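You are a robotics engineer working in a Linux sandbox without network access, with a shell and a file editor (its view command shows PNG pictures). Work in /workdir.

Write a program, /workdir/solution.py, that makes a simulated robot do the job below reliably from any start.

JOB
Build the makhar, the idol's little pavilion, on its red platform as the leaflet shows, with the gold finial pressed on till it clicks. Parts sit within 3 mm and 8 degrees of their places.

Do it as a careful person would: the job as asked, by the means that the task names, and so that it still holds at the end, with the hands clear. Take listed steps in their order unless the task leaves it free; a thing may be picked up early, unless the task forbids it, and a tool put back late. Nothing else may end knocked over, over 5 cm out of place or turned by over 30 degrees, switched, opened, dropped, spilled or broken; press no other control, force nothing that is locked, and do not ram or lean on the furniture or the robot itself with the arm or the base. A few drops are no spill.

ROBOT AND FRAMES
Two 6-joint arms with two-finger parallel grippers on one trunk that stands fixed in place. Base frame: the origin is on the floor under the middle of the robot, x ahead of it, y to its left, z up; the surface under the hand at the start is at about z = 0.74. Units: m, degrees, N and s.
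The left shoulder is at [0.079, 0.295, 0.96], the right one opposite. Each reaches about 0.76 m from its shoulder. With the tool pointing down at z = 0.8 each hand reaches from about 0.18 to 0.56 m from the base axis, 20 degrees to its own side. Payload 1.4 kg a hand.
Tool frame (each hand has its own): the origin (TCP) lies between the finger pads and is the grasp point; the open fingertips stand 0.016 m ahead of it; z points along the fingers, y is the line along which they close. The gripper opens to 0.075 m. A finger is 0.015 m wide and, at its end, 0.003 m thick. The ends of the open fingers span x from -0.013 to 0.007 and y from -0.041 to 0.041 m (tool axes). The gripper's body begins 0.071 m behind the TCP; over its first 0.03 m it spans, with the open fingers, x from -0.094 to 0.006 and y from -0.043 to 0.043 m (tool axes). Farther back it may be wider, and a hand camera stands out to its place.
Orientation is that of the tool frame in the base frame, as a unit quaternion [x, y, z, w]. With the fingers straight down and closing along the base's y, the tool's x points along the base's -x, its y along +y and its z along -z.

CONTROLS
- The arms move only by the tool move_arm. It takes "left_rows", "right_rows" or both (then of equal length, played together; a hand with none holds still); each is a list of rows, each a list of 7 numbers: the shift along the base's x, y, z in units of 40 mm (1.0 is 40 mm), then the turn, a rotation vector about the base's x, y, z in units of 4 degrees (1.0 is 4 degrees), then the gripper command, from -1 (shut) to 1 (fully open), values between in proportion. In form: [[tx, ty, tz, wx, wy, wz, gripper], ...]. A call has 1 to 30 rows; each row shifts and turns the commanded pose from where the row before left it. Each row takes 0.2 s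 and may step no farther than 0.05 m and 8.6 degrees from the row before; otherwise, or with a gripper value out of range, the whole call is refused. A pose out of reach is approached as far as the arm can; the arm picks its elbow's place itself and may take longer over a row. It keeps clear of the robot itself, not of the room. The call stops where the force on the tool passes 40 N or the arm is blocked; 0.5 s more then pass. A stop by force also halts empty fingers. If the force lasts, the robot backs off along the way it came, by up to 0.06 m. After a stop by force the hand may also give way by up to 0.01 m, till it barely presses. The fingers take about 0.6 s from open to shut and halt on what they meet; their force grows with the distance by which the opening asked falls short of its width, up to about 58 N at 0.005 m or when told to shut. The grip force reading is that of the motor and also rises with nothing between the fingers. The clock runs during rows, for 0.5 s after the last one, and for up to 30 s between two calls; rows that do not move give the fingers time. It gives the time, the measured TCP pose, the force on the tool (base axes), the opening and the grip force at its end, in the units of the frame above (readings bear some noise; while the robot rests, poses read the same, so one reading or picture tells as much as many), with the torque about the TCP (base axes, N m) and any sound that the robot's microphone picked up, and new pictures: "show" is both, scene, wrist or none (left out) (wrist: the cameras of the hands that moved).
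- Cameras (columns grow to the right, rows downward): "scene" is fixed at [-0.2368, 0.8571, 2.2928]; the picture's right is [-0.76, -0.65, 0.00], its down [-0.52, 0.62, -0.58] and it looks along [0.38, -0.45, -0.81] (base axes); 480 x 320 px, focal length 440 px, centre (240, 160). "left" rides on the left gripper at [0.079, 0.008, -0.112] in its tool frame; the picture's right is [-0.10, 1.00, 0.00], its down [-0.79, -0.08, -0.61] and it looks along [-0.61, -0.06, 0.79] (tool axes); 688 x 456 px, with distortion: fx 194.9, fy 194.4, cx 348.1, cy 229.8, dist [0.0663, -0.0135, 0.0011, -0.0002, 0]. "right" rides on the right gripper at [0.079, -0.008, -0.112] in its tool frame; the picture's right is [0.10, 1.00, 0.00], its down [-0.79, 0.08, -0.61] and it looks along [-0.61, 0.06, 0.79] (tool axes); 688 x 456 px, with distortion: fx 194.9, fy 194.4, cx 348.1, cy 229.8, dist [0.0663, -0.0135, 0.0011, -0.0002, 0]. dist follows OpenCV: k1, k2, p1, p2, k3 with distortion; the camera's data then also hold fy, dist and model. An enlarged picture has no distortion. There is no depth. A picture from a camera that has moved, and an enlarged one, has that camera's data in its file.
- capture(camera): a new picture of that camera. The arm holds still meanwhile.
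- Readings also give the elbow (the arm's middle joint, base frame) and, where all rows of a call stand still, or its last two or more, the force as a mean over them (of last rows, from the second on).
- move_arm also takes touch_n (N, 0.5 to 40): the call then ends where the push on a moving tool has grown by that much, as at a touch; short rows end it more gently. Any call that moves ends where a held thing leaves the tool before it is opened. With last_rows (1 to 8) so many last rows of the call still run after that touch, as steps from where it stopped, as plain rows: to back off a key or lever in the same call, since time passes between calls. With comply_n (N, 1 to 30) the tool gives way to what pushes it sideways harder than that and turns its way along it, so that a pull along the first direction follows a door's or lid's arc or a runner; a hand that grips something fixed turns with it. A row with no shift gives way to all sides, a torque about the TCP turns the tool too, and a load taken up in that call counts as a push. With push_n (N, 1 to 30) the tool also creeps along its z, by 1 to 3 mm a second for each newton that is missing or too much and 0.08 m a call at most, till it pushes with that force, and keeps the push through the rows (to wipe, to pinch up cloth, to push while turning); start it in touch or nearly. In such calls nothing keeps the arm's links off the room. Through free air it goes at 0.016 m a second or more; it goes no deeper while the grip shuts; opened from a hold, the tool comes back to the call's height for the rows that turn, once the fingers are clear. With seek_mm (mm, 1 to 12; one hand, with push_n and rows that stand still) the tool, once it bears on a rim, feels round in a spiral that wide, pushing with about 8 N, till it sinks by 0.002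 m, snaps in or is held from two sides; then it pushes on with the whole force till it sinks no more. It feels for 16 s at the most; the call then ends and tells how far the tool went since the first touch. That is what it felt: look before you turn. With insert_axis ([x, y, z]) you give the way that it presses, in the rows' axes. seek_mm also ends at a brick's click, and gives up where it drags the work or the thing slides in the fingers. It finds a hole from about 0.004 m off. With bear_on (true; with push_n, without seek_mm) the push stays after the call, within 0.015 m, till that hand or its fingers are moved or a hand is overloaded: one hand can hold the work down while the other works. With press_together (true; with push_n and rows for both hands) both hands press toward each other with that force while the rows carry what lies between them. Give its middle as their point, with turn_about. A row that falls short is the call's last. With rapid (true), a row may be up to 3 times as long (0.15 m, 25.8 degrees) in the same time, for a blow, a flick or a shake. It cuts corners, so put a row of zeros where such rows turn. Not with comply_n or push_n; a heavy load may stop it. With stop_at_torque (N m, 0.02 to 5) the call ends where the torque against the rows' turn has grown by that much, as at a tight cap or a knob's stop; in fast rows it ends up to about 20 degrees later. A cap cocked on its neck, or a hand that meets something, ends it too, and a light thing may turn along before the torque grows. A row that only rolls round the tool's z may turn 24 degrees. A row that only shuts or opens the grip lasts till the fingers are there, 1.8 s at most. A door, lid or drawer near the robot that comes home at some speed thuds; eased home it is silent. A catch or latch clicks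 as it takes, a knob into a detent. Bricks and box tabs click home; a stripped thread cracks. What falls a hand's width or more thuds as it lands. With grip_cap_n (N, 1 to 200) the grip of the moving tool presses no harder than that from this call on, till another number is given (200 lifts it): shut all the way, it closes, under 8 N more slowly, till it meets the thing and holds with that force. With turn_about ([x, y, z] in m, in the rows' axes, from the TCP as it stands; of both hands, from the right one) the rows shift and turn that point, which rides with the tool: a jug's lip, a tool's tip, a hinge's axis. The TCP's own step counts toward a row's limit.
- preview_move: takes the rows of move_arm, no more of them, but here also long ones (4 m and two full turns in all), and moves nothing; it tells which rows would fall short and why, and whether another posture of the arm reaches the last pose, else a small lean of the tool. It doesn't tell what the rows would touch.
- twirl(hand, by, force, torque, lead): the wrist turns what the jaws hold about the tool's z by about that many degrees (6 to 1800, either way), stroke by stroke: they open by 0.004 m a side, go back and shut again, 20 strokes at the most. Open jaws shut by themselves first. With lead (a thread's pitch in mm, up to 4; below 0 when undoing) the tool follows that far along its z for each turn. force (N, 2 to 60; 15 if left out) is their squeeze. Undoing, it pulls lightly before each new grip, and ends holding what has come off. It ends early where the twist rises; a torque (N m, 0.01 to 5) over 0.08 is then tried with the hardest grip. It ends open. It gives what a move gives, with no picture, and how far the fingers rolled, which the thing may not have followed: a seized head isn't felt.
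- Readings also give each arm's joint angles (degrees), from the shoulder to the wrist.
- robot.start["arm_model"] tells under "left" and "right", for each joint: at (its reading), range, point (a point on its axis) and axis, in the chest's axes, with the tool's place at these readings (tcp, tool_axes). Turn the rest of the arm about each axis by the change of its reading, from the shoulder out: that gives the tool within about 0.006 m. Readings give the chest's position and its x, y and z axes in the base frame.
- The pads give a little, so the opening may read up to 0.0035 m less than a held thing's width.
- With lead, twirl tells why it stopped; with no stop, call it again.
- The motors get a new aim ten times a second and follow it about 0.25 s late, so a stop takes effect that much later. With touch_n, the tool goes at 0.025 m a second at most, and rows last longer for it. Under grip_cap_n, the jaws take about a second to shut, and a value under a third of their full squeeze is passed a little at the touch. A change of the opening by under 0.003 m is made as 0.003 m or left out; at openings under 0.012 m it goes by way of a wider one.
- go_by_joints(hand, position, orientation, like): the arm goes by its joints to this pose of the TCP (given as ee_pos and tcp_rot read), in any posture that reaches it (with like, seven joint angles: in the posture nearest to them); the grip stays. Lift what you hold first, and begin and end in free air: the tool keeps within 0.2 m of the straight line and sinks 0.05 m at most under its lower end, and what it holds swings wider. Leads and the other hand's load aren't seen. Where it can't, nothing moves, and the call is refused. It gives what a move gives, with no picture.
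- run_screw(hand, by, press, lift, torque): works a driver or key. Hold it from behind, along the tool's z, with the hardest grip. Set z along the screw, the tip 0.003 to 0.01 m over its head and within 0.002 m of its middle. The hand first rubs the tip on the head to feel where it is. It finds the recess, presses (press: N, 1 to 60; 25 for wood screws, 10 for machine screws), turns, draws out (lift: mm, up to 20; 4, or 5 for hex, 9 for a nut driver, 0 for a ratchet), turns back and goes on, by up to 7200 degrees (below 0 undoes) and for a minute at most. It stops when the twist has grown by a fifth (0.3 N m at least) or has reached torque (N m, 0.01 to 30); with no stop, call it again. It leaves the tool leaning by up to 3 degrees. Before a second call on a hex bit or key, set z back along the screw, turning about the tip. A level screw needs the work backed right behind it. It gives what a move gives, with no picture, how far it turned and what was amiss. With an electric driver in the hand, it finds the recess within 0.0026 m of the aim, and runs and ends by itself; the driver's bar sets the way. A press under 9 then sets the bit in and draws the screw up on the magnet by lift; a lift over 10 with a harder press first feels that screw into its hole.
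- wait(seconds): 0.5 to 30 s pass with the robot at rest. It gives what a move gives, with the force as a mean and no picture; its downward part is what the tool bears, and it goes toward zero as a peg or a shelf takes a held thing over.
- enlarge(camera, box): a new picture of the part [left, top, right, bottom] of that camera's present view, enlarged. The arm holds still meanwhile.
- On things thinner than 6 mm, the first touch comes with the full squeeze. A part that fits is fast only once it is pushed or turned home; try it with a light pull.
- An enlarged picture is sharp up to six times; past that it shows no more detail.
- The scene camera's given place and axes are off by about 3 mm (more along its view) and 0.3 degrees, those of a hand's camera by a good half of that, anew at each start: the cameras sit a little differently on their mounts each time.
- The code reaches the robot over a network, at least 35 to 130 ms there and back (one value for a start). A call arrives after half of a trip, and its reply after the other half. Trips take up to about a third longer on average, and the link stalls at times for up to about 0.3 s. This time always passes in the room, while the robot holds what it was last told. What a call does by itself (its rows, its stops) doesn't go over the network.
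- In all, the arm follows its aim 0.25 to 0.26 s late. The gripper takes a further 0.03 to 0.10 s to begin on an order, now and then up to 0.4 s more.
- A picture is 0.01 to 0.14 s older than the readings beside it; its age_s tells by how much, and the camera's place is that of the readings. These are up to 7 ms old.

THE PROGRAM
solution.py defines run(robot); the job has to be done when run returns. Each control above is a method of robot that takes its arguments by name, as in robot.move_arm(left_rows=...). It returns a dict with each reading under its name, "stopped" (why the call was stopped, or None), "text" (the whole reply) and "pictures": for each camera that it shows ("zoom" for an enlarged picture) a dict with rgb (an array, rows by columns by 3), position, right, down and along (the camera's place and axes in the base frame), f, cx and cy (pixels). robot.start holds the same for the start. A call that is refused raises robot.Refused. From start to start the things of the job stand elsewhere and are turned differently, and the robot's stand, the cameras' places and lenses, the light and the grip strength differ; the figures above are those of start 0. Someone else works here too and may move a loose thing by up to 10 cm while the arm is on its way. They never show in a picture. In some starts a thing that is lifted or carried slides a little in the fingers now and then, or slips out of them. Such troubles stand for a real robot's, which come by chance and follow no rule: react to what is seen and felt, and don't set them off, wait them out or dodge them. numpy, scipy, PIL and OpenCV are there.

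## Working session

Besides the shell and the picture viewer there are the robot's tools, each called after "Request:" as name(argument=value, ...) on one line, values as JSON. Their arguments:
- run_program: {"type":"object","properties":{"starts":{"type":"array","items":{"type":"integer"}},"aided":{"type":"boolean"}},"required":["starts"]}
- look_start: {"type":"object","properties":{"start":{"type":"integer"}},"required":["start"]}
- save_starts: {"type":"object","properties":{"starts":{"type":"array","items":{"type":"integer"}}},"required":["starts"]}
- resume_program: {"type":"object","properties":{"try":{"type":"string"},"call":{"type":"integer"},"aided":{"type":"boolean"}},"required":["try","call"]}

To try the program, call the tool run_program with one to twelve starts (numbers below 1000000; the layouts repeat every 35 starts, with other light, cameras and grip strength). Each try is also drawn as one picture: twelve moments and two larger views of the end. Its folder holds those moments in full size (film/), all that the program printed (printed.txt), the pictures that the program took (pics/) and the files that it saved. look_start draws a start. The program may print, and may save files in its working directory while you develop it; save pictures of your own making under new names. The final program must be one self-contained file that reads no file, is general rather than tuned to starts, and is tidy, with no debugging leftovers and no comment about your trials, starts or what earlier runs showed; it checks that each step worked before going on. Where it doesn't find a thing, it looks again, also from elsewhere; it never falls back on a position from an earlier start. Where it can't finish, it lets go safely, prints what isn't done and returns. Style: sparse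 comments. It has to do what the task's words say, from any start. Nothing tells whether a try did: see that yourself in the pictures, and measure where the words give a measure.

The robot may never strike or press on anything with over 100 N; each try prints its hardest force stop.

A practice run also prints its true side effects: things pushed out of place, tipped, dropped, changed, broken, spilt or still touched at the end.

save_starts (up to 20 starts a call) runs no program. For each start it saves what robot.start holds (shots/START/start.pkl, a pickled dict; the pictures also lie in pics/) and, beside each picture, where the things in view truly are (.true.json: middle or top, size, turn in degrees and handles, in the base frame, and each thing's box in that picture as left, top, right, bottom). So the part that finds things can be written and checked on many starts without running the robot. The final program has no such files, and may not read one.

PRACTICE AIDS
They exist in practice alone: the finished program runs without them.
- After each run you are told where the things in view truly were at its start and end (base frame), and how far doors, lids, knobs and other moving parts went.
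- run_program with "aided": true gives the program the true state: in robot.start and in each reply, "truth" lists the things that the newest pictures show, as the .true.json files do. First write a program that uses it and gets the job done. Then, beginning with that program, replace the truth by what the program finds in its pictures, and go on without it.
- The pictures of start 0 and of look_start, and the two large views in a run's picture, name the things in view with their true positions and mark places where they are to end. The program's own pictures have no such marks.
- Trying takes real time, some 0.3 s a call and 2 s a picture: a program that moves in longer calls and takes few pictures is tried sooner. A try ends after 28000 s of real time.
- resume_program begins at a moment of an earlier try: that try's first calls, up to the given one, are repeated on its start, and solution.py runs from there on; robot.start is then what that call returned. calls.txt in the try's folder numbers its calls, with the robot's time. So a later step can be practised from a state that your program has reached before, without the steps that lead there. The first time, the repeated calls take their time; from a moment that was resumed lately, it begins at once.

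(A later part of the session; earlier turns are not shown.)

```bash
cd /workdir && cat src/eyes.py
```

```text
from arms import *

# tool position, heading and lean
TOUR = [(0.30, 0.28, 1.02, 0, 15), (0.29, 0.09, 1.0, -10, 20), (0.42, 0.14, 1.03, -45, 30), (0.46, 0.34, 1.04, 15, 30),
        (0.36, 0.50, 1.0, 50, 5), (0.27, 0.36, 0.98, -40, -5)]
WIDE = np.array([[70, 0], [618, 363]])
KIT = {"platform": 1, "roof": 1, "rack": 1, "board": 1, "leaflet": 1, "back panel": 1, "arch": 2, "pillar": 4, "beam": 2,
       "railing": 2, "seat": 1, "orange dome": 1, "green dome": 1, "corner dome": 4, "finial": 1}
YELLOWS = ("seat", "corner dome", "finial")
FAMILY = [RED, ORANGE, YELLOW, YELLOW, GREEN, CREAM, WOOD, HOLE, BLACK]
CUBE = box(1, 1, (-1, 1))


def on_table(points):
    return (points[..., 0] > 0.16) & (points[..., 0] < 0.86) & (abs(points[..., 1]) < 0.85)


def white_balance(picture):
    """Gains that give the table top its usual colour."""
    u = np.stack(grid(np.arange(0, picture.size[0], 4), np.arange(0, picture.size[1] // 2, 4)), 1)
    spots = picture.on_plane(u, TABLE)
    u = u[on_table(spots) & (spots[:, 0] > 0.3)]
    c = picture.rgb[u[:, 1], u[:, 0]] + 1.0
    c = c[(c.max(1) < 248) & (c.min(1) > 0.62 * c.max(1))]
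    if len(c) < 100:
        return np.ones(3)
    c = c[c[:, 2] > 0.6 * np.percentile(c[:, 2], 90)]
    gains = np.clip([1.04, 1, 0.89] / np.median(c / c[:, 1:2], 0), 0.85, 1.18)
    return gains / gains.min()


@lru_cache(None)
def postures(name):
    """Many easy tool poses over the table."""
    q = np.random.default_rng(1).uniform(LOW, HIGH, (60000, 6)) * [0.75, 0.7, 1, 1, 0.6, 0.85]
    T = forward(BASE[name], q[strain(q) < 0.7])
    return T[(abs(T[:, 2, 3] - 1.02) < 0.2) & (T[:, 0, 3] > 0.18) & (T[:, 2, 2] < 0.2) & (T[:, 0, 2] > -0.5)]


class Eyes:
    def __init__(self, arms):
        self.arms, self.robot, self.world = arms, arms.robot, arms.world
        self.recent, self.moment = [], None
        for hand in self.world.hands.values():
            hand.lens = self.robot.start["pictures"][hand.name]
            hand.mount, hand.mount_known = inv(hand.read) @ camera_pose(hand.lens), False
            hand.finder = Picture(hand.lens, hand.camera)
            hand.gains = white_balance(hand.finder)

    def frame(self, hand, points):
        """The box round some points in the hand camera's own, distorted picture."""
        p, lens = apply(inv(hand.camera), points), hand.lens
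        xy = np.clip(p[:, :2] / np.maximum(p[:, 2:], 0.01), -1.7, 1.7)
        r2 = np.minimum((xy ** 2).sum(1, keepdims=True), 3.5)
        u = lens["f"] * xy * (1 + lens["dist"][0] * r2 + lens["dist"][1] * r2 ** 2) + [lens["cx"], lens["cy"]]
        return np.clip([u.min(0) - 3, u.max(0) + 3], 0, hand.finder.size)

    def shoot(self, hand, need):
        """An enlarged picture that covers the box `need`; one that was taken since the last move may serve."""
        if self.moment is not self.arms.reply:
            self.recent, self.moment = [], self.arms.reply
        size = hand.finder.size
        half = size / 2 * max(1 / 6, *(need[1] - need[0]) / size)
        for taker, (lo, hi), picture in self.recent:
            if taker is hand and (lo <= need[0]).all() and (hi >= need[1]).all() and hi[0] - lo[0] < 3 * half[0]:
                picture.T = hand.camera
                return picture
        middle = np.clip(need.mean(0), half, size - half)
        cut = np.array([np.floor(middle - half), np.ceil(middle + half)]).clip(0, size)
        reply = self.robot.enlarge(camera=hand.name, box=[int(v) for v in cut.ravel()])
        picture = Picture(reply["pictures"]["zoom"], hand.camera, hand.gains)
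        picture.number = keep.shots, hand.gains; keep.shots += 1  # dev
        self.recent = [(hand, cut, picture)] + self.recent[:5]
        return picture

    def check_mount(self, hand):
        """Corrects the camera's place on the hand by where it sees the fingertips."""
        if not hand.mount_known and hand.width > OPEN - 0.4 * MM:
            picture = self.shoot(hand, self.frame(hand, apply(hand.T, box(20, 58, (-20, 26), (-5, 0)) * MM)))
            picture.T = hand.mount
            fit = picture.fit(JAWS, np.eye(4), np.diag(loose(2.5, 0.03)), [])
            note("MOUNT", hand.name, round(fit.quality, 2), fit.T[:3, 3] / MM)  # dev
            if fit.quality > 0.75:
                hand.mount, hand.mount_known = inv(fit.T) @ hand.mount, True

    def sees(self, hand, body):
        """The points of a body's outline that are in view, and their share of the whole."""
        eye = hand.camera[:3, 3]
        points = apply(body.T, body.shape.edges(apply(inv(body.T), eye))[:, :3])
        points = points[::1 + len(points) // 60]
        hand.finder.T = hand.camera
        u = hand.finder.project(points)[0]
        seen = (abs(u - hand.finder.c) < 0.45 * hand.finder.size).all(1)
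        seen &= first_hit(eye, unit(points - eye), self.world.screens(hand, body.centre, body))[0] > norm(points - eye, axis=1) - 0.003
        return points[seen], seen.mean()

    def viewpoint(self, hand, bodies, elevation, unlike, distance=0.2, keep_off=None):
        """A tool pose that shows some bodies well, from another side than the places `unlike`."""
        target, now = np.mean([b.centre for b in bodies], 0), hand.T
        tools = np.concatenate([[now], shifted(postures(hand.name), hand.root - hand.base)])
        cameras = tools @ hand.mount
        to = target - cameras[:, :3, 3]
        x, y, z = np.einsum("nij,ni->jn", cameras[:, :3, :3], unit(to))
        reach = distance + 0.7 * max(b.shape.radius for b in bodies)
        cost = (np.log(norm(to, axis=1) / reach) / 0.5) ** 2 + 1.5 * x ** 2 + 3 * (y + 0.3) ** 2 + 9 * (z < 0.6)
        cost += ((deg(np.arcsin(-unit(to)[:, 2])) - elevation) / 28) ** 2 + sum(1.5 * (unit(to) @ unit(target - p)) ** 2 for p in unlike)
        q, route = joints(hand.root, tools, stretch=True), self.arms.route(hand)
        cost[1:] += 0.3 + 1.2 * route.length(q[1:], q[0])
        route.others = route.others if keep_off is None else keep_off.reshape(-1, 4)
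        order = np.argsort(cost)[:150]
        best = np.inf, None
        for k in order[route.gaps(q[order])[0].min(1) > 0.03]:
            if cost[k] < best[0]:
                hand.T = tools[k]
                best = min(best, (cost[k] + 5 * np.mean([(1 - self.sees(hand, b)[1]) ** 2 for b in bodies]), k))
        hand.T = now
        return best[0], None if best[1] is None else tools[best[1]]

    def visit(self, hand, T):
        """Takes a camera to a pose. If there's no way there, the view from where it got to has to do."""
        hand.jaw = hand.jaw if hand.load else OPEN
        with suppress(Trouble):
            if T is not None and norm(T - hand.T) > 0.01:
                self.arms.go(hand, T)

    def approach(self, body, elevation=55, distance=0.2):
        """Brings the camera of a free hand to where it shows a body well, from a new side."""
        free = [hand for hand in self.world.hands.values() if not hand.load]
        views = [(*self.viewpoint(hand, [body], elevation, body.views[-3:], distance), hand) for hand in free]
        _, T, hand = min(views, key=lambda view: view[0])
        self.visit(hand, T)
        body.views.append(hand.camera[:3, 3])
        return hand

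    def look(self, hand, body):
        """Measures a body. Returns whether it is there; None if it's out of view."""
        points, share = self.sees(hand, body)
        if share < 0.2 or len(points) < 4:
            return None
        if body.name == "back panel" and isinstance(body.parent, Body):
            self.world.loosen(body, loose(0.1, [3, 0, 0]), body.T)  # it rocks in its slot
        margin = 3 * np.sqrt(np.diag(self.world.spread(body, hand))[:3]) + 0.004
        picture = self.shoot(hand, self.frame(hand, (points[:, None] + margin * CUBE).reshape(-1, 3)))
        before = body.T, hand.T  # dev
        fit = self.world.track(picture, hand, body)
        fit.shape = body.shape  # dev
        note("LOOK", hand.name, body.name, "share %.2f n %d q %.2f s %.0f" % (share, fit.count, fit.quality, fit.surprise), difference(before[0], apply(before[0], body.shape.centre), fit.T) * np.repeat([1000, 57.3], 3), getattr(fit, "shaken", "") if fit.good else "MISS", keep(picture, fit))  # dev
        if not fit.good and (share < 0.45 or fit.count < 30 or norm(body.centre - picture.T[:3, 3]) > 0.55):
            return None
        body.misses += not fit.good
        return fit.good or (None if fit.quality > 0.4 and body.hits > 1 else False)

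    def relocate(self, part):
        """Finds a held part that has slid far down in the fingers."""
        hand, poses = self.approach(part, 20), shifted(part.T, -np.arange(0, 0.09, 0.01)[:, None] * UP)
        picture = self.shoot(hand, self.frame(hand, np.vstack([apply(T, 1.2 * part.shape.corners) for T in poses])))
        fits = [picture.fit(part.shape, T, np.diag(loose(4, 8)), self.world.screens(hand, part.centre, part)) for T in poses]
        fit = max(fits, key=lambda f: (f.quality - 0.55) * f.count)
        note("RELOCATE", part.name, round(fit.quality, 2), difference(part.T, part.centre, fit.T) * np.repeat([1000, 57.3], 3))  # dev
        self.world.put(part, fit.T if fit.quality > 0.55 else poses[2], loose(4, 5), part.parent)
        for watcher in (part.parent, hand):
            self.look(watcher, part)

    def blobs(self, hand, paint, level, thin=False):
        """Where on a level lie patches of a paint that no known thing explains, and their areas."""
        picture, grain = self.shoot(hand, WIDE), (1, 1) if thin else (3, 3)
        mask = (cv2.blur(PAINTS[THIN_RED if thin else paint, colour_index(picture.rgb)], grain) > (0.8 if paint == WOOD else 0.45)).astype(np.uint8)
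        u = np.argwhere(mask)[:, ::-1]
        spots = picture.on_plane(u, level + 0.012)
        stray = ~on_table(spots) if level == TABLE else norm(spots - self.world.named("roof")[0].T[:3, 3], axis=1) > 0.13
        mask[u[stray, 1], u[stray, 0]] = 0
        for shape, T in self.world.things(*[b for b in self.world.bodies if b.doubtful]):
            for solid in shape.solids:
                corners, z = picture.project(apply(T, solid.points))
                if z.min() > 0.01 and (FAMILY[solid.paint] == paint or solid.paint == CREAM and paint in (YELLOW, RED)):
                    hull = cv2.convexHull(np.rint(corners).astype(np.int32))
                    cv2.polylines(cv2.fillConvexPoly(mask, hull, 0), [hull], True, 0, 3)
        mask = cv2.morphologyEx(mask, cv2.MORPH_CLOSE, np.ones((3, 3)))
        mask = cv2.morphologyEx(mask, cv2.MORPH_OPEN, np.ones(grain))
        labels, found = cv2.connectedComponents(mask)[1], []
        for k in np.flatnonzero(np.bincount(labels.ravel()) > 3)[1:]:
            u = np.argwhere(labels == k)[:, ::-1]
            spots = picture.on_plane(u, level + 0.012)
            spot = np.average(spots, 0, picture.project(spots)[1] ** 3)
            ray = spot - picture.T[:3, 3]
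            found.append((spot, len(u) * (ray @ picture.T[:3, 2]) ** 3 / norm(ray) / picture.f ** 2))
        return sorted(found, key=lambda blob: -blob[1])

    def trials(self, hand, spot, shape):
        """Fits of a shape in its resting poses on the ray to `spot`."""
        eye, fixed = hand.camera[:3, 3], shape.name in FIXTURES

        def along(height):
            return eye + (spot - eye) * (height - eye[2]) / (spot[2] - eye[2])

        grounds = [TABLE if fixed else self.world.ground(along(spot[2] + 0.008) + 0.6 * shape.radius * out) for out in spokes(5)]
        grounds += [TABLE + 0.012] * 5 * (not fixed and not self.world.named("board" if spot[1] > 0 else "rack"))
        ground, uneven, poses = np.mean(grounds), np.ptp(grounds) > 0.003 or shape.name == "arch", []
        for k, T in enumerate(shape.rests):
            yaws = np.arange(0, 360 if k else 360 / len(symmetries(shape)), 20 if shape.radius < 0.03 else 10 if k else 7.5)
            yaws = {"rack": [0], "board": [0], "leaflet": [-98, -90, -82]}.get(shape.name, yaws)
            poses.append(pose(along(ground + apply(T, shape.middle)[2]) * [1, 1, 0] + ground * UP, yaw=rad(yaws)) @ T)
        corners = np.vstack([apply(T, shape.middle + 1.35 * (shape.corners - shape.middle)) for T in np.vstack(poses)])
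        picture = self.shoot(hand, self.frame(hand, corners))
        k = int(np.log2(max(shape.radius * picture.f / picture.project(spot)[1] / 13, 1)))
        exact = fixed and shape.name != "leaflet"
        variances = loose(0.2, [0.1, 0.1, 6]) if exact else loose(5, 9) if uneven else loose(1, [2, 2, 9])
        variances[:2] = max(0.015, shape.radius / 6) ** 2
        prior = np.linalg.inv(np.diag(variances) + self.world.spread(hand, None, spot))
        rough = [sorted((picture.sweep(shape, T, k) for T in group), key=lambda found: -found[0])[:3] for group in poses]
        passes = [(j, 9) for j in range(max(k - 2, 1), -1, -1)] + [(0, 5)]
        screens = self.world.screens(hand, spot, *[b for b in self.world.bodies if b.doubtful or b.parent and fixed])
        starts = [T for group in rough for rank, (score, T) in enumerate(group) if score >= (0.85 if rank else 0.5) * max(g[0][0] for g in rough)]
        tilts = [0 * UP] + list(rad(13) * spokes(6)) * (uneven and not shape.round)
        for T, tilt in [(T, tilt) for T in starts for tilt in tilts]:
            fit = picture.refine(shape, T, prior, np.r_[0, 0, 0, tilt], screens, passes)
            fit.quality *= fit.count > 0.6 * len(picture.outline(shape, fit.T, [], 3)[0])
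            if shape.name == "seat" and abs(fit.T[2, 2]) > 0.7:
                fit.quality *= picture.speckled(apply(fit.T, shape.centre) + 0.009 * UP, 0.016) == (fit.T[2, 2] > 0)
            fit.shape, fit.guess, fit.variances = shape, T, variances
            fit.picture = picture  # dev
            yield fit

    def fallen_pillars(self, hand, level):
        """Fits of a pillar that lies with its three red rings on unexplained patches."""
        shape, variances, eye = SHAPES["pillar"], loose(8, 6), hand.camera[:3, 3]
        rings = [spot for spot, area in self.blobs(hand, RED, level, thin=True) if area < 4e-4][:40]
        for a, b in [(a, b) for a in rings for b in rings if 0.085 < norm(a - b) < 0.135 and norm(rings - (a + b) / 2, axis=1).min() < 0.006]:
            a, b = (eye + (p - eye) * min(1, 0.099 / norm(a - b)) for p in (a, b))
            T = pose(a + 0.007 * unit(a + b - 2 * eye), Rotation.align_vectors([b - a], [UP])[0].as_matrix()) @ pose(-0.0237 * UP)
            picture = self.shoot(hand, self.frame(hand, np.vstack([p + 0.03 * CUBE for p in apply(T, [shape.lo, shape.hi])])))
            fit = picture.fit(shape, T, np.diag(variances), self.world.screens(hand, a, *[b for b in self.world.bodies if b.doubtful]))
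            fit.shape, fit.guess, fit.variances = shape, T, variances
            fit.picture = picture  # dev
            yield fit

    def identify(self, hand, spot, shapes):
        return self.adopt(hand, [fit for shape in shapes for fit in self.trials(hand, spot, shape)])

    def adopt(self, hand, fits):
        """Adds the best of some fits to the known things, if it is good."""
        if not fits:
            return None
        fit = max(fits, key=lambda f: (f.quality - 0.45 - 0.003 * f.surprise + 0.05 * (f.T[2, 2] > 0.8)) * f.count)
        name, world = fit.shape.name, self.world
        note("IDENT", hand.name, fit.T[:3, 3].round(3), name, "n %d q %.2f s %.0f tilt %.0f" % (fit.count, fit.quality, fit.surprise, deg(np.arccos(min(1, fit.T[2, 2])))), {s.name: round(float(max(f.quality for f in fits if f.shape is s)), 2) for s in {f.shape for f in fits}}, keep(fit.picture, fit))  # dev
        if fit.quality < 0.63 or fit.count < 30 or fit.surprise > 40 or not (fit.shape.round or name in self.missing()):
            return None
        body = world.add(name, fit.T if name == "leaflet" else fit.guess, fit.variances)
        if name != "leaflet":
            world.sighted(body, hand, fit)
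        for old in sorted([b for b in world.bodies if b.doubtful], key=lambda b: norm(b.centre - body.centre)):
            same = FAMILY[old.shape.paint] == FAMILY[body.shape.paint] and norm(old.centre - body.centre) < 0.02
            if same or old.name == name and len(world.named(name)) > KIT[name]:
                world.forget(old, body)
        if name == "rack":
            parts = [world.add(part, body.T @ pose(np.array([x, y, z]) * MM, yaw=rad(yaw)), loose([1.5, 1.5, 0.5], 0.7), body)
                     for part, x, y, z, yaw in RACK_PLACES]
            self.confirm(hand, parts)
            if sum(b.hits - 2 * b.misses for b in parts) < 2:
                for wrong in set(parts + [body]) & set(world.bodies):
                    world.forget(wrong)
        return body

    def missing(self):
        return [name for name, count in KIT.items() if sum(not b.doubtful for b in self.world.named(name)) < count]

    def confirm(self, hand, bodies):
        """Measures some bodies, and forgets those that are mostly missed."""
        for body in sorted(bodies, key=lambda b: list(KIT).index(b.name)):
            bears = body.placed or any(b.parent is body for b in self.world.bodies)
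            if body.name != "leaflet" and self.look(hand, body) is False and body.misses > max(2 * body.hits - 2, 1) and not bears:
                note("FORGET", body.name)  # dev
                self.world.forget(body)

    def search(self, hand, level=TABLE):
        """Looks for the missing things in what this hand's camera shows now."""
        if "pillar" in self.missing() and self.world.named("rack"):
            self.adopt(hand, list(self.fallen_pillars(hand, level)))
        for turn_, paint in enumerate((RED, WOOD, RED, ORANGE, GREEN, YELLOW)):
            names = [name for name in KIT if FAMILY[SHAPES[name].paint] == paint and (turn_ or name == "platform")]
            for spot, area in self.blobs(hand, paint, level)[:9] if set(names) & set(self.missing()) else ():
                barred = ["rack" if spot[1] > 0 else "board"] + [name for name in FIXTURES if name not in self.missing()]
                barred += [place[0] for place in RACK_PLACES if not self.world.named("rack")]
                shapes = [SHAPES[name] for name in names if 0.25 < area / SHAPES[name].area < 2.6 and name not in barred]
                if any(s.name in self.missing() for s in shapes) and norm(spot - hand.camera[:3, 3]) < 0.66 + 8 * area:
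                    self.identify(hand, spot, shapes)

    def survey(self, needed):
        """Tours the table with the free hands until each needed thing has been seen from two places."""
        for k, stop in enumerate(TOUR):
            for hand in [hand for hand in self.world.hands.values() if not hand.load]:
                if k > (len(needed) > 2) and not needed & set(self.missing()) and all(b.hits > 1 or b.name == "leaflet" for b in self.world.bodies):
                    return
                self.visit(hand, self.arms.posture(hand, *stop))
                note("TOUR", hand.name, k, self.missing() if k else "")  # dev
                self.check_mount(hand)
                loose_ = [b for b in self.world.bodies if not b.placed and not isinstance(b.parent, Hand)]
                self.confirm(hand, [b for b in loose_ if b.hits < 3 or b.misses or b.name in ("platform", "roof", "rack")])
                self.search(hand)

    def inspect(self, body):
        """Tells from close by what a small yellow part is, and which way up."""
        hand = self.approach(body)
        body.misses += 1
        found = self.identify(hand, body.centre, [SHAPES[name] for name in YELLOWS if (name == "seat") == (body.name == "seat")])
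        if found:
            found.views, found.hits = body.views, body.hits + 1
        else:
            body.misses -= 1
            self.confirm(hand, [body])

    def take_stock(self, *needed):
        """Searches until the needed things are found: first where they were last, then all over the table."""
        world, needed = self.world, set(needed)
        for again in range(3):
            for body in [b for b in world.bodies if b.doubtful] * 2:
                if body in world.bodies and body.doubtful:
                    hand = self.approach(body, 65, 0.32)
                    self.confirm(hand, {*world.named("platform"), *[body] * (body.hits > 0)})
                    self.search(hand)
                    if body in world.bodies and not body.hits:
                        self.confirm(hand, [body])
            for roof in world.named("roof"):
                if roof.placed and needed & set(self.missing()):
                    self.search(self.approach(roof, 35), roof.T[2, 3] + 0.006)
            if needed & set(self.missing()):
                self.survey(needed)
            unsure = again and set(YELLOWS) & set(self.missing())
            for body in sorted(world.named(*YELLOWS), key=lambda b: b.centre[1]):
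                if body.parent is None and body in world.bodies and not body.doubtful and (unsure or not body.views):
                    self.inspect(body)
            if not needed & set(self.missing()):
                return
```

```bash
cd /workdir && cat src/plans.py
```

```text
from eyes import *
from copy import deepcopy

# the leaflet's steps: part, its places on the platform, height, heading, how deep it goes on
STEPS = [("seat", [PEG_AT], DECK, 0, 10), ("railing", [(-78, 0), (78, 0)], DECK - 12, 90, 12), ("back panel", [(0, 55)], DECK - 12, 0, 12),
         ("pillar", POSTS, DECK, 0, 16.8), ("beam", [(-78, 0), (78, 0)], 178, 90, 45), ("arch", [(0, 55), (0, -55)], 190, 0, 33),
         ("roof", [(0, 0)], 202, 0, 21), ("corner dome", POSTS, 208, 0, 15), ("orange dome", [(0, 0)], 228, 0, 58),
         ("green dome", [(0, 0)], 252, 0, 34), ("finial", [(0, 0)], 274, 0, 12)]


class Goal:
    def __init__(self, name, at, z, yaw, depth):
        self.name, self.local, self.depth = name, pose(np.r_[at, z] * MM, yaw=rad(yaw)), depth * MM
        self.part, self.slack = None, 0.7 if name in ("railing", "back panel") else 1.0
        self.proud = 0.004 * (name == "finial")  # so far it may stand above its place until it is pressed


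class Planner:
    """Chooses hands and grasps, with a stop on the table or a handover where one grasp won't do."""

    def __init__(self, world):
        self.world, self.ease = world, 0.0

    def rated(self, site, shape, grasps, ease=0.0):
        return site.rate(shape, grasps, list(self.world.hands.values()), self.ease + ease)

    def target(self, goal, platform):
        return Site("goal", platform @ goal.local, goal.depth + 0.015)

    def clearings(self, part):
        """A few level, empty spots to put a part down on."""
        front = max(b.T[0, 3] for b in self.world.named("rack", "board")) - 0.2
        spots = np.stack(grid(np.arange(front + part.shape.radius, 0.56, 0.015), np.arange(-0.6, 0.6, 0.015), 0), 1)
        room = np.minimum(0.77 - part.shape.radius - norm(spots, axis=1), 0.08)
        for body in self.world.bodies:
            local = apply(inv(body.T), spots + body.centre[2] * UP)
            outside = np.maximum(body.shape.lo - local, local - body.shape.hi)
            if body is not part:
                room = np.minimum(room, (abs(outside[:, :2].max(1)) + 0.015 if body.name == "board" else outside.max(1)) - part.shape.radius)
        found = {(norm(spots[:, :2] - [0.36, y], axis=1) - 2 * room + (room < 0.022)).argmin() for y in (0, 0.14, -0.14)}
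        return [spots[k] + self.world.ground(spots[k], part) * UP for k in found if room[k] > 0.022]

    def stops(self, part):
        sites, shape = [], part.shape
        for spot in self.clearings(part):
            for k, T in enumerate(shape.rests):
                feet = apply(T, shape.corners)
                steady = np.ptp(feet[feet[:, 2] < 0.3 * MM], axis=0)[:2].min() > apply(T, shape.middle)[2]
                if steady or shape.round and k == len(shape.rests) - 1:
                    for yaw in np.arange(0, 360 if k else 360 / len(symmetries(shape)), 45):
                        sites.append(Site("table", pose(spot, yaw=rad(yaw)) @ T, 0.03, 2 if steady else 4))
        return sites

    def handovers(self, part, grasps, holds, things):
        """Sites at which the other hand can take a part from one of the holds (cost, hand, grasp, width, pick).
        The hands' turn is uncertain, so they need more room towards the wrists."""
        sites = []
        for cost, hand, grasp, width, pick in holds:
            side = np.sign(hand.base[1])
            x, z, yaw, lean, roll = grid((0.3, 0.38, 0.46), (0.92, 1.02, 1.12), (-20, -50, -80), (20, 50, 85), (-80, -40, 0, 40, 80))
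            tools = tool_pose((0, 0, 0), side * rad(yaw), rad(lean)) @ turn(UP, roll)
            tools = shifted(tools, np.stack([x, 0 * x, z], 1) - tools[:, :3, :3] @ apply(inv(grasp), part.shape.centre))
            q = joints(hand.root, np.stack([tools, shifted(tools, -FAR * tools[:, :3, 2])], 1))
            effort, seen = strain(q).mean(1), set()
            on_tool = np.vstack([tool_balls(min(width + 0.013, OPEN)), carry(part_balls(part.shape), inv(grasp))])
            for k in np.argsort(effort):
                kind = yaw[k], lean[k], roll[k]
                wanted = effort[k] < 1 and kind not in seen and len(seen) < 60 / len(holds)
                if wanted and gaps(arm_balls(hand.root, q[k], on_tool), things).min() > 0.03:
                    seen.add(kind)
                    site = Site("air", tools[k] @ inv(grasp), 0, cost + effort[k] + 2.5)
                    site.hands, site.giver = [self.world.other(hand).name], (pick, tools[k])
                    site.others = np.vstack([carry(tool_balls(width), tools[k]), *arm_balls(hand.root, q[k], on_tool[:len(TOOL)])])
                    site.others[:, 3] += 0.004 + 0.008 * ramp(norm(site.others[:, :3] - tools[k, :3, 3], axis=1), 0.02, 0.09)
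                    sites.append(self.rated(site, part.shape, grasps))
        return sites

    def onward(self, part, sources, target, things, best=(np.inf, [])):
        """The cheapest chain from some sites to the target, with up to two stops on the table."""
        best, stops = min(best, cheapest_chain([sources, [target]], things, best[0]), key=lambda found: found[0]), []
        for count in (1, 2):
            if best[0] > min(site.extra for site in sources) + 3.5 * count:
                stops = stops or [self.rated(site, part.shape, target.grasps) for site in self.stops(part)]
                best = min(best, cheapest_chain([sources] + [stops] * count + [[target]], things, best[0]), key=lambda found: found[0])
        return best

    def from_rest(self, part, target):
        """The cost of bringing a lying or standing part to the target, and the first grasp."""
        things, grasps = self.world.things(part), grasps_of(part.shape)
        self.rated(target, part.shape, grasps)
        rise = target.rise if norm(part.T[:3, 3] - target.T[:3, 3]) < target.rise else 0.03
        skews = [0, -12, 12, -24, 24] if not part.parent or part.T[2, 2] < 0.98 else [0, -8, 8] if part.name in ("arch", "beam") else [0]
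        skews += [-36, 36] * (part.name == "back panel" and bool(part.T[2, 2] < 0.7))
        cost, first = np.inf, None
        for ways in ([(0, 0, 0.013)], [(abs(skew) / 8 + extra, skew, gape) for skew in skews for extra, gape in ((0, 0.013), (1, 0.007))]):
            sources = [self.rated(Site("rest", part.T, rise, *way), part.shape, grasps) for way in ways]
            sources = [site for site in sources if self.holds(site, things, 1)]
            if not sources:
                continue
            cost, legs = self.onward(part, sources, target, things)
            self.legs = legs  # dev
            first = legs[0][0] if legs else None
            holds = [hold for site in sources for hold in self.holds(site, things)] if cost > 4 and part.shape.radius > 0.035 else []
            if holds:
                airs = self.handovers(part, grasps, sorted(holds, key=lambda hold: hold[0])[:6], things)
                cost, legs = self.onward(part, airs, target, things, (cost, [])) if airs else (cost, [])
                first = legs[0][0].site.giver[0] if legs else first
                self.legs = legs or self.legs  # dev
            if first:
                break
        return cost, first

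    def roomier(self, part):
        """The sideways shift that takes a small lying part clear of what it lies against."""
        if part.name not in ("finial", "corner dome") or abs(part.T[2, 2]) > 0.7:
            return np.zeros(3)
        things, balls = self.world.things(part, *self.world.under(part.centre)), carry(part_balls(part.shape), part.T)
        shifts = np.outer(sorted(np.arange(-7, 8) * 0.002, key=abs), unit(np.cross(part.T[:3, 2], UP)))
        room = np.minimum(gaps(balls + np.pad(shifts, ((0, 0), (0, 1)))[:, None], things, floor=0).min(1), 0.012)
        return shifts[room.argmax() if room[0] < min(0.007, room.max() - 0.003) else 0]

    def rolling(self, part):
        """A high, loose hold of a part that can be kept while it is rolled clear."""
        shift, grasps = self.roomier(part), grasps_of(part.shape)
        for lift in (0.004, 0.007, 0.01, 0.013) if shift.any() else ():
            sites = [[self.rated(Site("table", shifted(part.T, lift * UP + d), 0, gape=0.007), part.shape, grasps)] for d in (0, shift)]
            for take, _ in cheapest_chain(sites, self.world.things(part))[1]:
                return take
        return None

    def nudging(self, panel, upright):
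        """A pose of the shut fingertips that pushes back a panel that leans to the +y side of its upright pose."""
        sites = [self.rated(Site("rest", upright @ pose(d * Y), 0, gape=0), panel.shape, touches_of(panel.shape)) for d in (0, 0.02)]
        for site in sites:
            site.cost[:, :, 1:] = np.inf
        return next((touch for touch, _ in cheapest_chain([sites[:1], sites[1:]], self.world.things(panel))[1]), None)

    def pressing(self, part):
        """A way to take hold of a seated part with the wrist nearly over it."""
        site = self.rated(Site("rest", shifted(part.T, -0.003 * UP), 0), part.shape, grasps_of(part.shape))
        h, g, s = np.nonzero(site.cost < np.inf)
        site.cost[h, g, s] += 25 * norm((site.tools(g, s)[:, :3, :3] @ [CRANK, 0, HAND + WRIST])[:, :2], axis=1)
        return next((hold[-1] for hold in self.holds(site, self.world.things(part))), None)

    def holds(self, site, things, count=6):
        """A few good and unlike ways to pick a part up."""
        found, extra = [], np.tile(site.grasps.costs, (2, 1))
        while len(found) < count:
            total = site.cost.min(2) + extra
            h, g = np.unravel_index(total.argmin(), total.shape)
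            if total[h, g] == np.inf:
                break
            if site.settle(h, g, extra[h], things):
                pick, tools = Move(site, h, g), site.grasps.tools
                found.append((total[h, g] + site.extra, self.world.hands[pick.hand], tools[g], pick.width, pick))
                extra[h, norm((tools - tools[g]) * [1, 1, 1, 30], axis=(1, 2)) < 0.9] = np.inf
        return found

    def leaving(self, hand, site):
        """The cost of leaving the held part at a site, and the move for it."""
        part, h = hand.load, HANDS.index(hand.name)
        site = self.rated(site.for_hand(hand.name), part.shape, Grasps([inv(part.local)], [None], [hand.width + MM], [0]), 0.002)
        while site.cost.min() < np.inf and not site.settle(h, 0, np.zeros(1), self.world.things(part)):
            pass
        return site.cost.min(), Move(site, h, 0)

    def aside(self, hand):
        """A move that lays the held part down: in a steady pose, or else just as it hangs."""
        part, anyhow = hand.load, []
        balls = np.vstack([tool_balls(hand.width), carry(part_balls(part.shape), part.local)])
        for spot, lean in [(spot, lean) for spot in self.clearings(part) for lean in range(-30, 60, 15)]:
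            tool = tool_pose(spot, np.arctan2(*(spot - hand.base)[1::-1]), rad(lean))
            middle, lowest = apply(tool @ part.local, part.shape.centre), (carry(balls, tool) @ [0, 0, 1, -1]).min()
            anyhow.append(Site("table", shifted(tool @ part.local, spot - [*middle[:2], lowest - MM]), 0.03, 10 + 300 * (middle[2] - lowest)))
        ways = [(cost + site.extra, move) for site in self.stops(part) + anyhow for cost, move in [self.leaving(hand, site)] if cost < np.inf]
        return min(ways, key=lambda way: way[0], default=(0, None))[1]

    def from_hand(self, hand, target, patience):
        """What to do with a held part: a move that leaves it somewhere, or one by which the other hand takes it."""
        cost, move = self.leaving(hand, target)
        if cost < 3.5 + patience:
            return move
        part = hand.load
        things, grasps, sources = self.world.things(part), grasps_of(part.shape), []
        for site in self.stops(part):
            effort, site.giver = self.leaving(hand, site)
            if effort < np.inf:
                site.extra += effort
                sources.append(self.rated(site, part.shape, grasps))
        airs = self.handovers(part, grasps, [(0, hand, inv(part.local), hand.width, None)], things) if part.shape.radius > 0.035 else []
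        legs = self.onward(part, sources + airs, self.rated(target, part.shape, grasps), things, (cost - patience, []))[1] if sources + airs else []
        if legs:
            return legs[0][0] if legs[0][0].site.kind == "air" else legs[0][0].site.giver
        if cost < np.inf:
            return move
        there_and_back = [hold for site in airs for hold in self.holds(site, things, 1)] if self.holds(target, things, 1) else []
        return min(there_and_back, key=lambda hold: hold[0])[-1] if there_and_back else self.aside(hand)

    def rehearse(self, goals, T, wanted):
        """What the wanted goals would cost if all were filled in order with the platform at T, and the arms a little shorter."""
        world, costs = deepcopy(self.world, {id(shape): shape for shape in SHAPES.values()}), {}
        world.named("platform")[0].local = T
        for hand in world.hands.values():
            hand.base = hand.base - 0.012 * X
        for goal in goals:
            for part in sorted([b for b in world.named(goal.name) if not b.placed], key=lambda b: b.T[2, 2] < 0.98)[:1]:
                if goal in wanted:
                    part.local = shifted(part.local, Planner(world).roomier(part))
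                    costs[goal] = min(Planner(world).from_rest(part, self.target(goal, T))[0] - 4 * (part.T[2, 2] < 0.98), 20)
                part.parent, part.local, part.placed = None, T @ goal.local, True
        return costs

    def towing(self, goals, platform, handle, home):
        """If some part is hard to reach, the two moves that slide the platform by a handle to a better place near its home."""
        now, things = self.rehearse(goals, platform.T, goals), self.world.things(platform, *[b for b in self.world.bodies if b.placed])
        hard, options = [goal for goal in now if now[goal] > 6.5], []
        self.now = now  # dev
        balls, grasps = carry(part_balls(platform.shape), platform.T), grasps_of(handle.shape)
        need, off = np.minimum(gaps(balls, things, floor=0) - MM, 0.006), platform.centre - home
        for way in spokes(12 if norm(off) < 0.012 else 36) if hard else ():
            free = np.cumprod([norm(off + d * way) < max(0.041, norm(off) - d / 2) and (gaps(balls + np.r_[d * way, 0], things, floor=0) > need).all()
                               for d in np.arange(0.004, norm(off) + 0.041, 0.004)]).sum()
            if free > 2:
                T = shifted(platform.T, 0.004 * free * way)
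                options.append((sum(self.rehearse(goals, T, hard).values()), T))
        self.options = options  # dev
        for cost, T in sorted(options, key=lambda option: option[0])[:3]:
            if cost < sum(map(now.get, hard)) - 3 and sum(self.rehearse(goals, T, goals).values()) < sum(now.values()) - 3:
                sites = [[self.rated(Site("table", at, 0), handle.shape, grasps)] for at in (handle.T, T @ inv(platform.T) @ handle.T)]
                for leg in cheapest_chain(sites, self.world.things(handle))[1]:
                    return leg
        return None
```

```bash
cd /workdir && cat src/arms.py; cat exp/sol_dev.py exp/sol_peek.py exp/sol_res.py; ls runs | tail -30; tail -40 runs/056_start359/calls.txt | cut -c1-200
```

```text
from reach import *
from contextlib import suppress


class Trouble(Exception):
    pass


def note(*words):  # dev
    print(note.calls + keep.shots, *words, file=note.file, flush=True)  # dev
note.file, note.calls = open("/dev/null", "w"), 0  # dev
def keep(picture, fit):  # dev
    if not keep.folder: return ""  # dev
    from draw import overlay  # dev
    keep.n += 1  # dev
    cv2.imwrite(f"{keep.folder}/{keep.n}.jpg", overlay(picture, [fit])[..., ::-1])  # dev
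    keep.log.append((keep.n, picture.number, picture.T, picture.f, picture.c, fit.T, fit.quality, fit.shape.name))  # dev
    return f"#{keep.n}"  # dev
keep.folder, keep.n, keep.log, keep.shots = None, 0, [], 0  # dev


class Arms:
    """Moves the arms. Joints stick, more so under weight, so each one's command has to lead it."""

    SLACK = rad([0, -0.18, -0.08, 0, 0, 0])
    STICK, STICK_BY_LOAD = rad([0.27, 0.15, 0.25, 0.55, 0.55, 0.39]), rad([0, 0.73, 0.35, 0.24, 0.2, 0])
    STIFFNESS = np.array([80, 80, 80, 10, 10, 10])

    def __init__(self, robot, world):
        self.robot, self.world = robot, world
        self.random = np.random.default_rng(0)
        self.reply, self.heard = robot.start, ""
        world.take(robot.start)
        for hand in world.hands.values():
            hand.aim, hand.astray, hand.drag, hand.steps = hand.read, False, np.zeros(6), 0
            hand.jaw = hand.last_jaw = OPEN

    def angles(self, hand):
        return joints(hand.base, hand.read, stretch=True)

    def lead(self, hand):
        return joints(hand.base, hand.aim, stretch=True) - self.angles(hand)

    def usual_lead(self, hand, q, way):
        return self.SLACK + (self.STICK + self.STICK_BY_LOAD * abs(hand.levers(q)[1])) * way / (abs(way) + rad(0.05))

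    def call(self, control, **arguments):
        try:
            note.calls += 1  # dev
            return getattr(self.robot, control)(**arguments)
        except self.robot.Refused as refusal:
            raise Trouble(f"a move was refused: {refusal}")

    def take(self, hand, reply, aim):
        self.reply, self.heard = reply, self.heard + str(reply.get("heard", ""))
        if "heard" in reply or "reach" in reply["text"] or reply["stopped"]: note("TEXT", reply["stopped"], [l for l in reply["text"].split("\n") if not l.startswith(("left_", "right_", "chest", "time", "left joints", "right joints", "stopped"))])  # dev
        self.world.take(reply)
        hand.aim = aim
        if reply["stopped"] or "out of reach" in reply["text"]:
            for each in self.world.hands.values() if reply["stopped"] else [hand]:
                each.aim, each.astray = each.read, True
            raise Trouble(reply["stopped"] or f"the {hand.name} arm fell short")
        for each in filter(self.slipped, self.world.hands.values()):
            raise Trouble(f"the {each.load.name} slipped")

    def slipped(self, hand):
        return hand.load is not None and hand.width < max(hand.held - 0.005, 0.003)

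    def play(self, hand, aims):
        """Commands a list of tool poses, one row each. The fingers close once under way, and open only in the last rows."""
        jaws = ([min(hand.jaw, hand.last_jaw)] * len(aims) + [hand.jaw] * 3)[-len(aims):]
        jaws[:len(aims) // 4] = [hand.last_jaw] * (len(aims) // 4)
        hand.last_jaw = hand.jaw
        for first in range(0, len(aims), 30):
            poses = [hand.aim] + aims[first:first + 30]
            steps = [difference(a, a[:3, 3], b) for a, b in zip(poses, poses[1:])]
            rows = {hand.name + "_rows": [np.r_[d[:3] / 0.04, deg(d[3:]) / 4, 2 * jaw / OPEN - 1].tolist() for d, jaw in zip(steps, jaws[first:])]}
            if len(aims) > 5 and "short" in self.call("preview_move", **rows)["text"]:
                note("PREVIEW", self.robot.preview_move(**rows)["text"][:200]); note.calls += 1  # dev
                raise Trouble(f"the {hand.name} arm would fall short")
            self.take(hand, self.call("move_arm", **rows), poses[-1])

    def regain(self, hand):
        """After a move that was cut short, makes the commanded pose known again."""
        T = hand.read
        self.take(hand, self.call("go_by_joints", hand=hand.name, position=T[:3, 3].tolist(), like=list(self.reply[hand.name + "_joint angles"]),
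                                  orientation=Rotation.from_matrix(T[:3, :3]).as_quat().tolist()), T)
        hand.astray, hand.drag = False, np.zeros(6)

    def rows(self, hand, corners, pace):
        """Poses along straight lines in joint space, at most `pace` metres apart."""
        poses = []
        for a, b in zip(corners, corners[1:]):
            fine = forward(hand.base, np.linspace(a, b, 9))
            shift = norm(np.diff(fine[:, :3, 3], axis=0), axis=1).max()
            angle = norm(rotvec(fine[1:, :3, :3] @ fine[:-1, :3, :3].transpose(0, 2, 1)), axis=1).max()
            n = 1 + int(8 * max(shift / pace, angle / rad(7.5)))
            poses += list(forward(hand.base, np.linspace(a, b, n + 1)[1:]))
        return poses

    def grip(self, hand, opening):
        hand.jaw = opening
        self.play(hand, [hand.aim] * 2)

    def step(self, hand, T, touching=False, pace=0.008):
        """One short move towards the true tool pose T. In free air, what it misses by is learnt as drag."""
        if self.miss(hand, T).max() > 0.06:
            raise Trouble(f"the {hand.name} hand is far off its way")
        q, lead = self.angles(hand), self.lead(hand)
        d = hand.joints_for(T) - q
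        ahead = self.usual_lead(hand, q, d) + hand.drag
        self.play(hand, self.rows(hand, [q + lead, q + ahead + 0.15 * d], 0.03) + self.rows(hand, [q + ahead + 0.15 * d, q + ahead + d], pace))
        if not touching:
            hand.steps += 1
            blur = np.linalg.pinv(hand.levers(q)[0])[:, :3] * MM / rad(1)
            surprise = np.linalg.solve(np.eye(6) + blur @ blur.T, self.lead(hand) - ahead)
            hand.drag = np.clip(hand.drag + max(0.25, 0.6 / hand.steps) * surprise, -rad(2.5), rad(2.5))
        note("STEP", hand.name, int(touching), *np.r_[deg(q), deg(lead), deg(ahead), deg(d), deg(self.angles(hand) - q)].round(3), "|", difference(T, T[:3, 3], hand.T) * np.repeat([1000, 57.3], 3))  # dev

    def miss(self, hand, T, points=((0, 0, 0),)):
        """How far points in the tool's frame are from where T puts them: across and up."""
        d = apply(hand.T, points) - apply(T, points)
        return np.array([norm(d[:, :2], axis=1).max(), abs(d[:, 2]).max()])

    def settle(self, hand, T, within, points=((0, 0, 0),), tries=5, touching=False):
        """Steps until the miss is within so many mm, asking a little less each time."""
        for attempt in range(tries):
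            if (self.miss(hand, T, points) < np.array(within) * MM * (1 + 0.15 * attempt)).all():
                break
            self.step(hand, T, touching)

    def slide(self, hand, T, touching=False):
        """Goes along a straight line to T, correcting after each stride."""
        start = hand.T
        d = difference(start, start[:3, 3], T)
        n = 1 + int(norm(d[:3]) / (0.017 if touching else 0.027))
        for k in range(1, n + 1):
            self.step(hand, moved(start, start[:3, 3], d * k / n), touching)

    def bear(self, hand, T, force, stir=0.0, way=-UP):
        """Aims so far beyond the tool pose T that the held part presses on with a force, stirring it sideways."""
        q, arm = hand.joints_for(T), T[:3, :3] @ hand.load.local[:3, 3]
        forces = stir * np.vstack([spokes(5), spokes(5)[::-1], 0 * UP])[0 if stir else -1:] + force * way
        give = np.hstack([forces, np.cross(arm, forces)]) @ hand.levers(q)[0] / self.STIFFNESS
        aims = np.clip(q + self.SLACK + hand.drag + give, LOW, HIGH)
        self.play(hand, self.rows(hand, [self.angles(hand) + self.lead(hand), *aims], 0.014))
        note("BEAR", hand.name, force, difference(T, T[:3, 3], hand.T) * np.repeat([1000, 57.3], 3), self.reply[hand.name + "_ft_force"], "w %.1f" % (hand.width / MM))  # dev

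    def relax(self, hand):
        if hand.astray:
            with suppress(Trouble):
                self.regain(hand)
        q = self.angles(hand)
        self.play(hand, self.rows(hand, [q + self.lead(hand), q + self.SLACK], 0.02))

    def on_tool(self, hand):
        balls = tool_balls(hand.width)
        return balls if hand.load is None else np.vstack([balls, carry(part_balls(hand.load.shape), hand.load.local)])

    def balls(self, hand, T=None):
        return arm_balls(hand.root, joints(hand.root, hand.T if T is None else T, stretch=True), self.on_tool(hand))

    def route(self, hand):
        return Route(hand.root, self.on_tool(hand), self.world.things(hand.load), self.balls(self.world.other(hand)))

    def stand_off(self, hand, T, part):
        """How far to keep back from the tool pose T: clear of the part that is held there, if there is room."""
        distances = np.arange(8) * 0.01
        tools = shifted(T, -distances[:, None] * T[:3, 2])
        q = joints(hand.root, tools, stretch=True)
        gap = self.route(hand).gaps(q)[0][:, 2 * len(FINGER):].min(1)
        near = gaps(carry(tool_balls(0.0), tools), [(part.shape, part.T)], floor=0).min(1) < 0.024
        farther = (distances <= FAR) | near & (gap > 0.008) & (strain(q) < np.inf)
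        return distances[np.cumprod(farther & (gap >= min(gap[0], 0))).sum() - 1]

    def roomy(self, hand, T, part, opening):
        """An opening of the fingers at T that is wider than the given one, as far as there is room."""
        openings = np.minimum(opening + np.array([0, 0.008, 0.016]), OPEN)
        tools = shifted(T, -np.linspace(0, FAR, 3)[:, None, None] * T[:3, 2])
        gap = gaps(carry(tool_balls(openings), tools), self.world.things(part), self.balls(self.world.other(hand))).min(0)
        return openings[np.cumprod((gap > np.minimum(gap[0] - 0.3 * MM, 0.008)).all(1)).sum() - 1]

    def travel(self, hand, T):
        """Goes to T by a way that keeps clear of everything known."""
        ends = joints(hand.root, np.array([hand.T, T]), stretch=True)
        route = self.route(hand)
        for route.care in (1, 0.7, 0.5, 0.35, 0.25):
            path = route.find(*ends, self.random, round(120 / route.care))
            if path:
                break
        else:
            raise Trouble(f"no free way for the {hand.name} arm")
        corners = [self.angles(hand) + self.lead(hand)]
        for a, b in zip(path, path[1:]):
            corners += [hand.joints_for(forward(hand.root, q)) for q in np.linspace(a, b, 2 + int(abs(b - a).max() / rad(30)))[1:]]
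        last = corners[-1] - corners[-2]
        corners[-1] = corners[-1] + self.usual_lead(hand, corners[-1], 0.1 * last) + hand.drag * (hand.load is not None)
        corners.insert(-1, corners[-1] - 0.2 * last)
        hand.drag, hand.steps = hand.drag * (0.3 if hand.load is None else 0.8), 0
        self.play(hand, self.rows(hand, corners[:-1], 0.03 * route.care) + self.rows(hand, corners[-2:], 0.012))
        note("TRAVEL", hand.name, len(path), T[:3, 3], difference(T, T[:3, 3], hand.T) * np.repeat([1000, 57.3], 3), "care", route.care)  # dev
        if hand.astray:
            self.regain(hand)

    def posture(self, hand, x, y, z, yaw, lean):
        """A tool pose of the left hand, mirrored for the right one and swung inwards till the arm is clear of the shelf."""
        side = np.sign(hand.base[1])
        T = tool_pose([x, side * y, z] - hand.root, side * rad(yaw), rad(lean))
        tools = pose(hand.root, yaw=rad(np.arange(0, 60, 2))) @ T
        return tools[np.argmax(gaps(self.balls(hand, tools), [self.world.shelf], floor=0).min(1) > 0.03)]

    def rest_pose(self, hand):
        return self.posture(hand, 0.26, 0.44, 1.03, 20, 10)

    def park(self, hand):
        if norm(self.rest_pose(hand)[:3, 3] - hand.T[:3, 3]) > 0.03:
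            self.travel(hand, self.rest_pose(hand))

    def go(self, hand, T, *later):
        """Travels to T, after moving the other arm away if it is in the way there or at later poses."""
        other = self.world.other(hand)
        if other.load is None:
            if gaps(self.balls(hand, np.array([T, *later])), [], self.balls(other), floor=0).min() < 0.035:
                self.park(other)
            elif self.route(hand).find(*joints(hand.root, np.array([hand.T, T]), stretch=True), self.random, 16) is None:
                self.park(other)
        self.travel(hand, T)
import sys
sys.path.insert(0,'/workdir/exp')
import devrun
def run(robot):
    devrun.main(robot)
def run(robot):
    open('peek.txt','w').write(robot.start['text'])
    for c in ('left','right'):
        robot.enlarge(camera=c,box=[170,100,520,330])
    robot.enlarge(camera='scene',box=[160,60,400,220])
import sys,os
sys.path.insert(0,'/workdir/exp')
import devrun
def run(robot):
    devrun.main(robot,resume='/workdir/runs/031_start0/cp179.pkl',stop='pillar')
046_start307
046_start314
047_start300
048_start307
049_start300
050_start289
051_start287
052_start303
053_start289
054_start323
054_start324
054_start331
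054_start335
054_start339
054_start342
054_start349
054_start370
055_start370
056_start315
056_start321
056_start322
056_start326
056_start334
056_start346
056_start358
056_start359
056_start366
056_start374
056_start377
056_start405
983 921.5 s move_arm
984 921.6 s enlarge
985 922.2 s enlarge
986 922.4 s preview_move
987 928.6 s move_arm
988 929.2 s enlarge
989 929.2 s enlarge
990 929.3 s enlarge
991 929.4 s enlarge
992 930.6 s move_arm
993 931.6 s move_arm
994 932.5 s move_arm
995 932.6 s enlarge
996 932.7 s enlarge
997 932.7 s enlarge
998 932.8 s enlarge
999 934.0 s move_arm
1000 935.0 s move_arm
1001 935.0 s preview_move
1002 937.8 s move_arm
1003 938.8 s move_arm
1004 938.8 s preview_move
1005 941.8 s move_arm
1006 942.7 s move_arm
1007 943.9 s move_arm
1008 945.3 s move_arm
1009 946.6 s move_arm
1010 946.7 s enlarge
1011 946.8 s enlarge
1012 946.8 s enlarge
1013 947.1 s preview_move
1014 949.7 s move_arm
1015 949.7 s enlarge
1016 950.8 s move_arm
1017 952.2 s move_arm
1018 953.6 s move_arm
1019 960.9 s preview_move
1020 965.2 s move_arm
1021 965.3 s preview_move
1022 969.4 s move_arm
```

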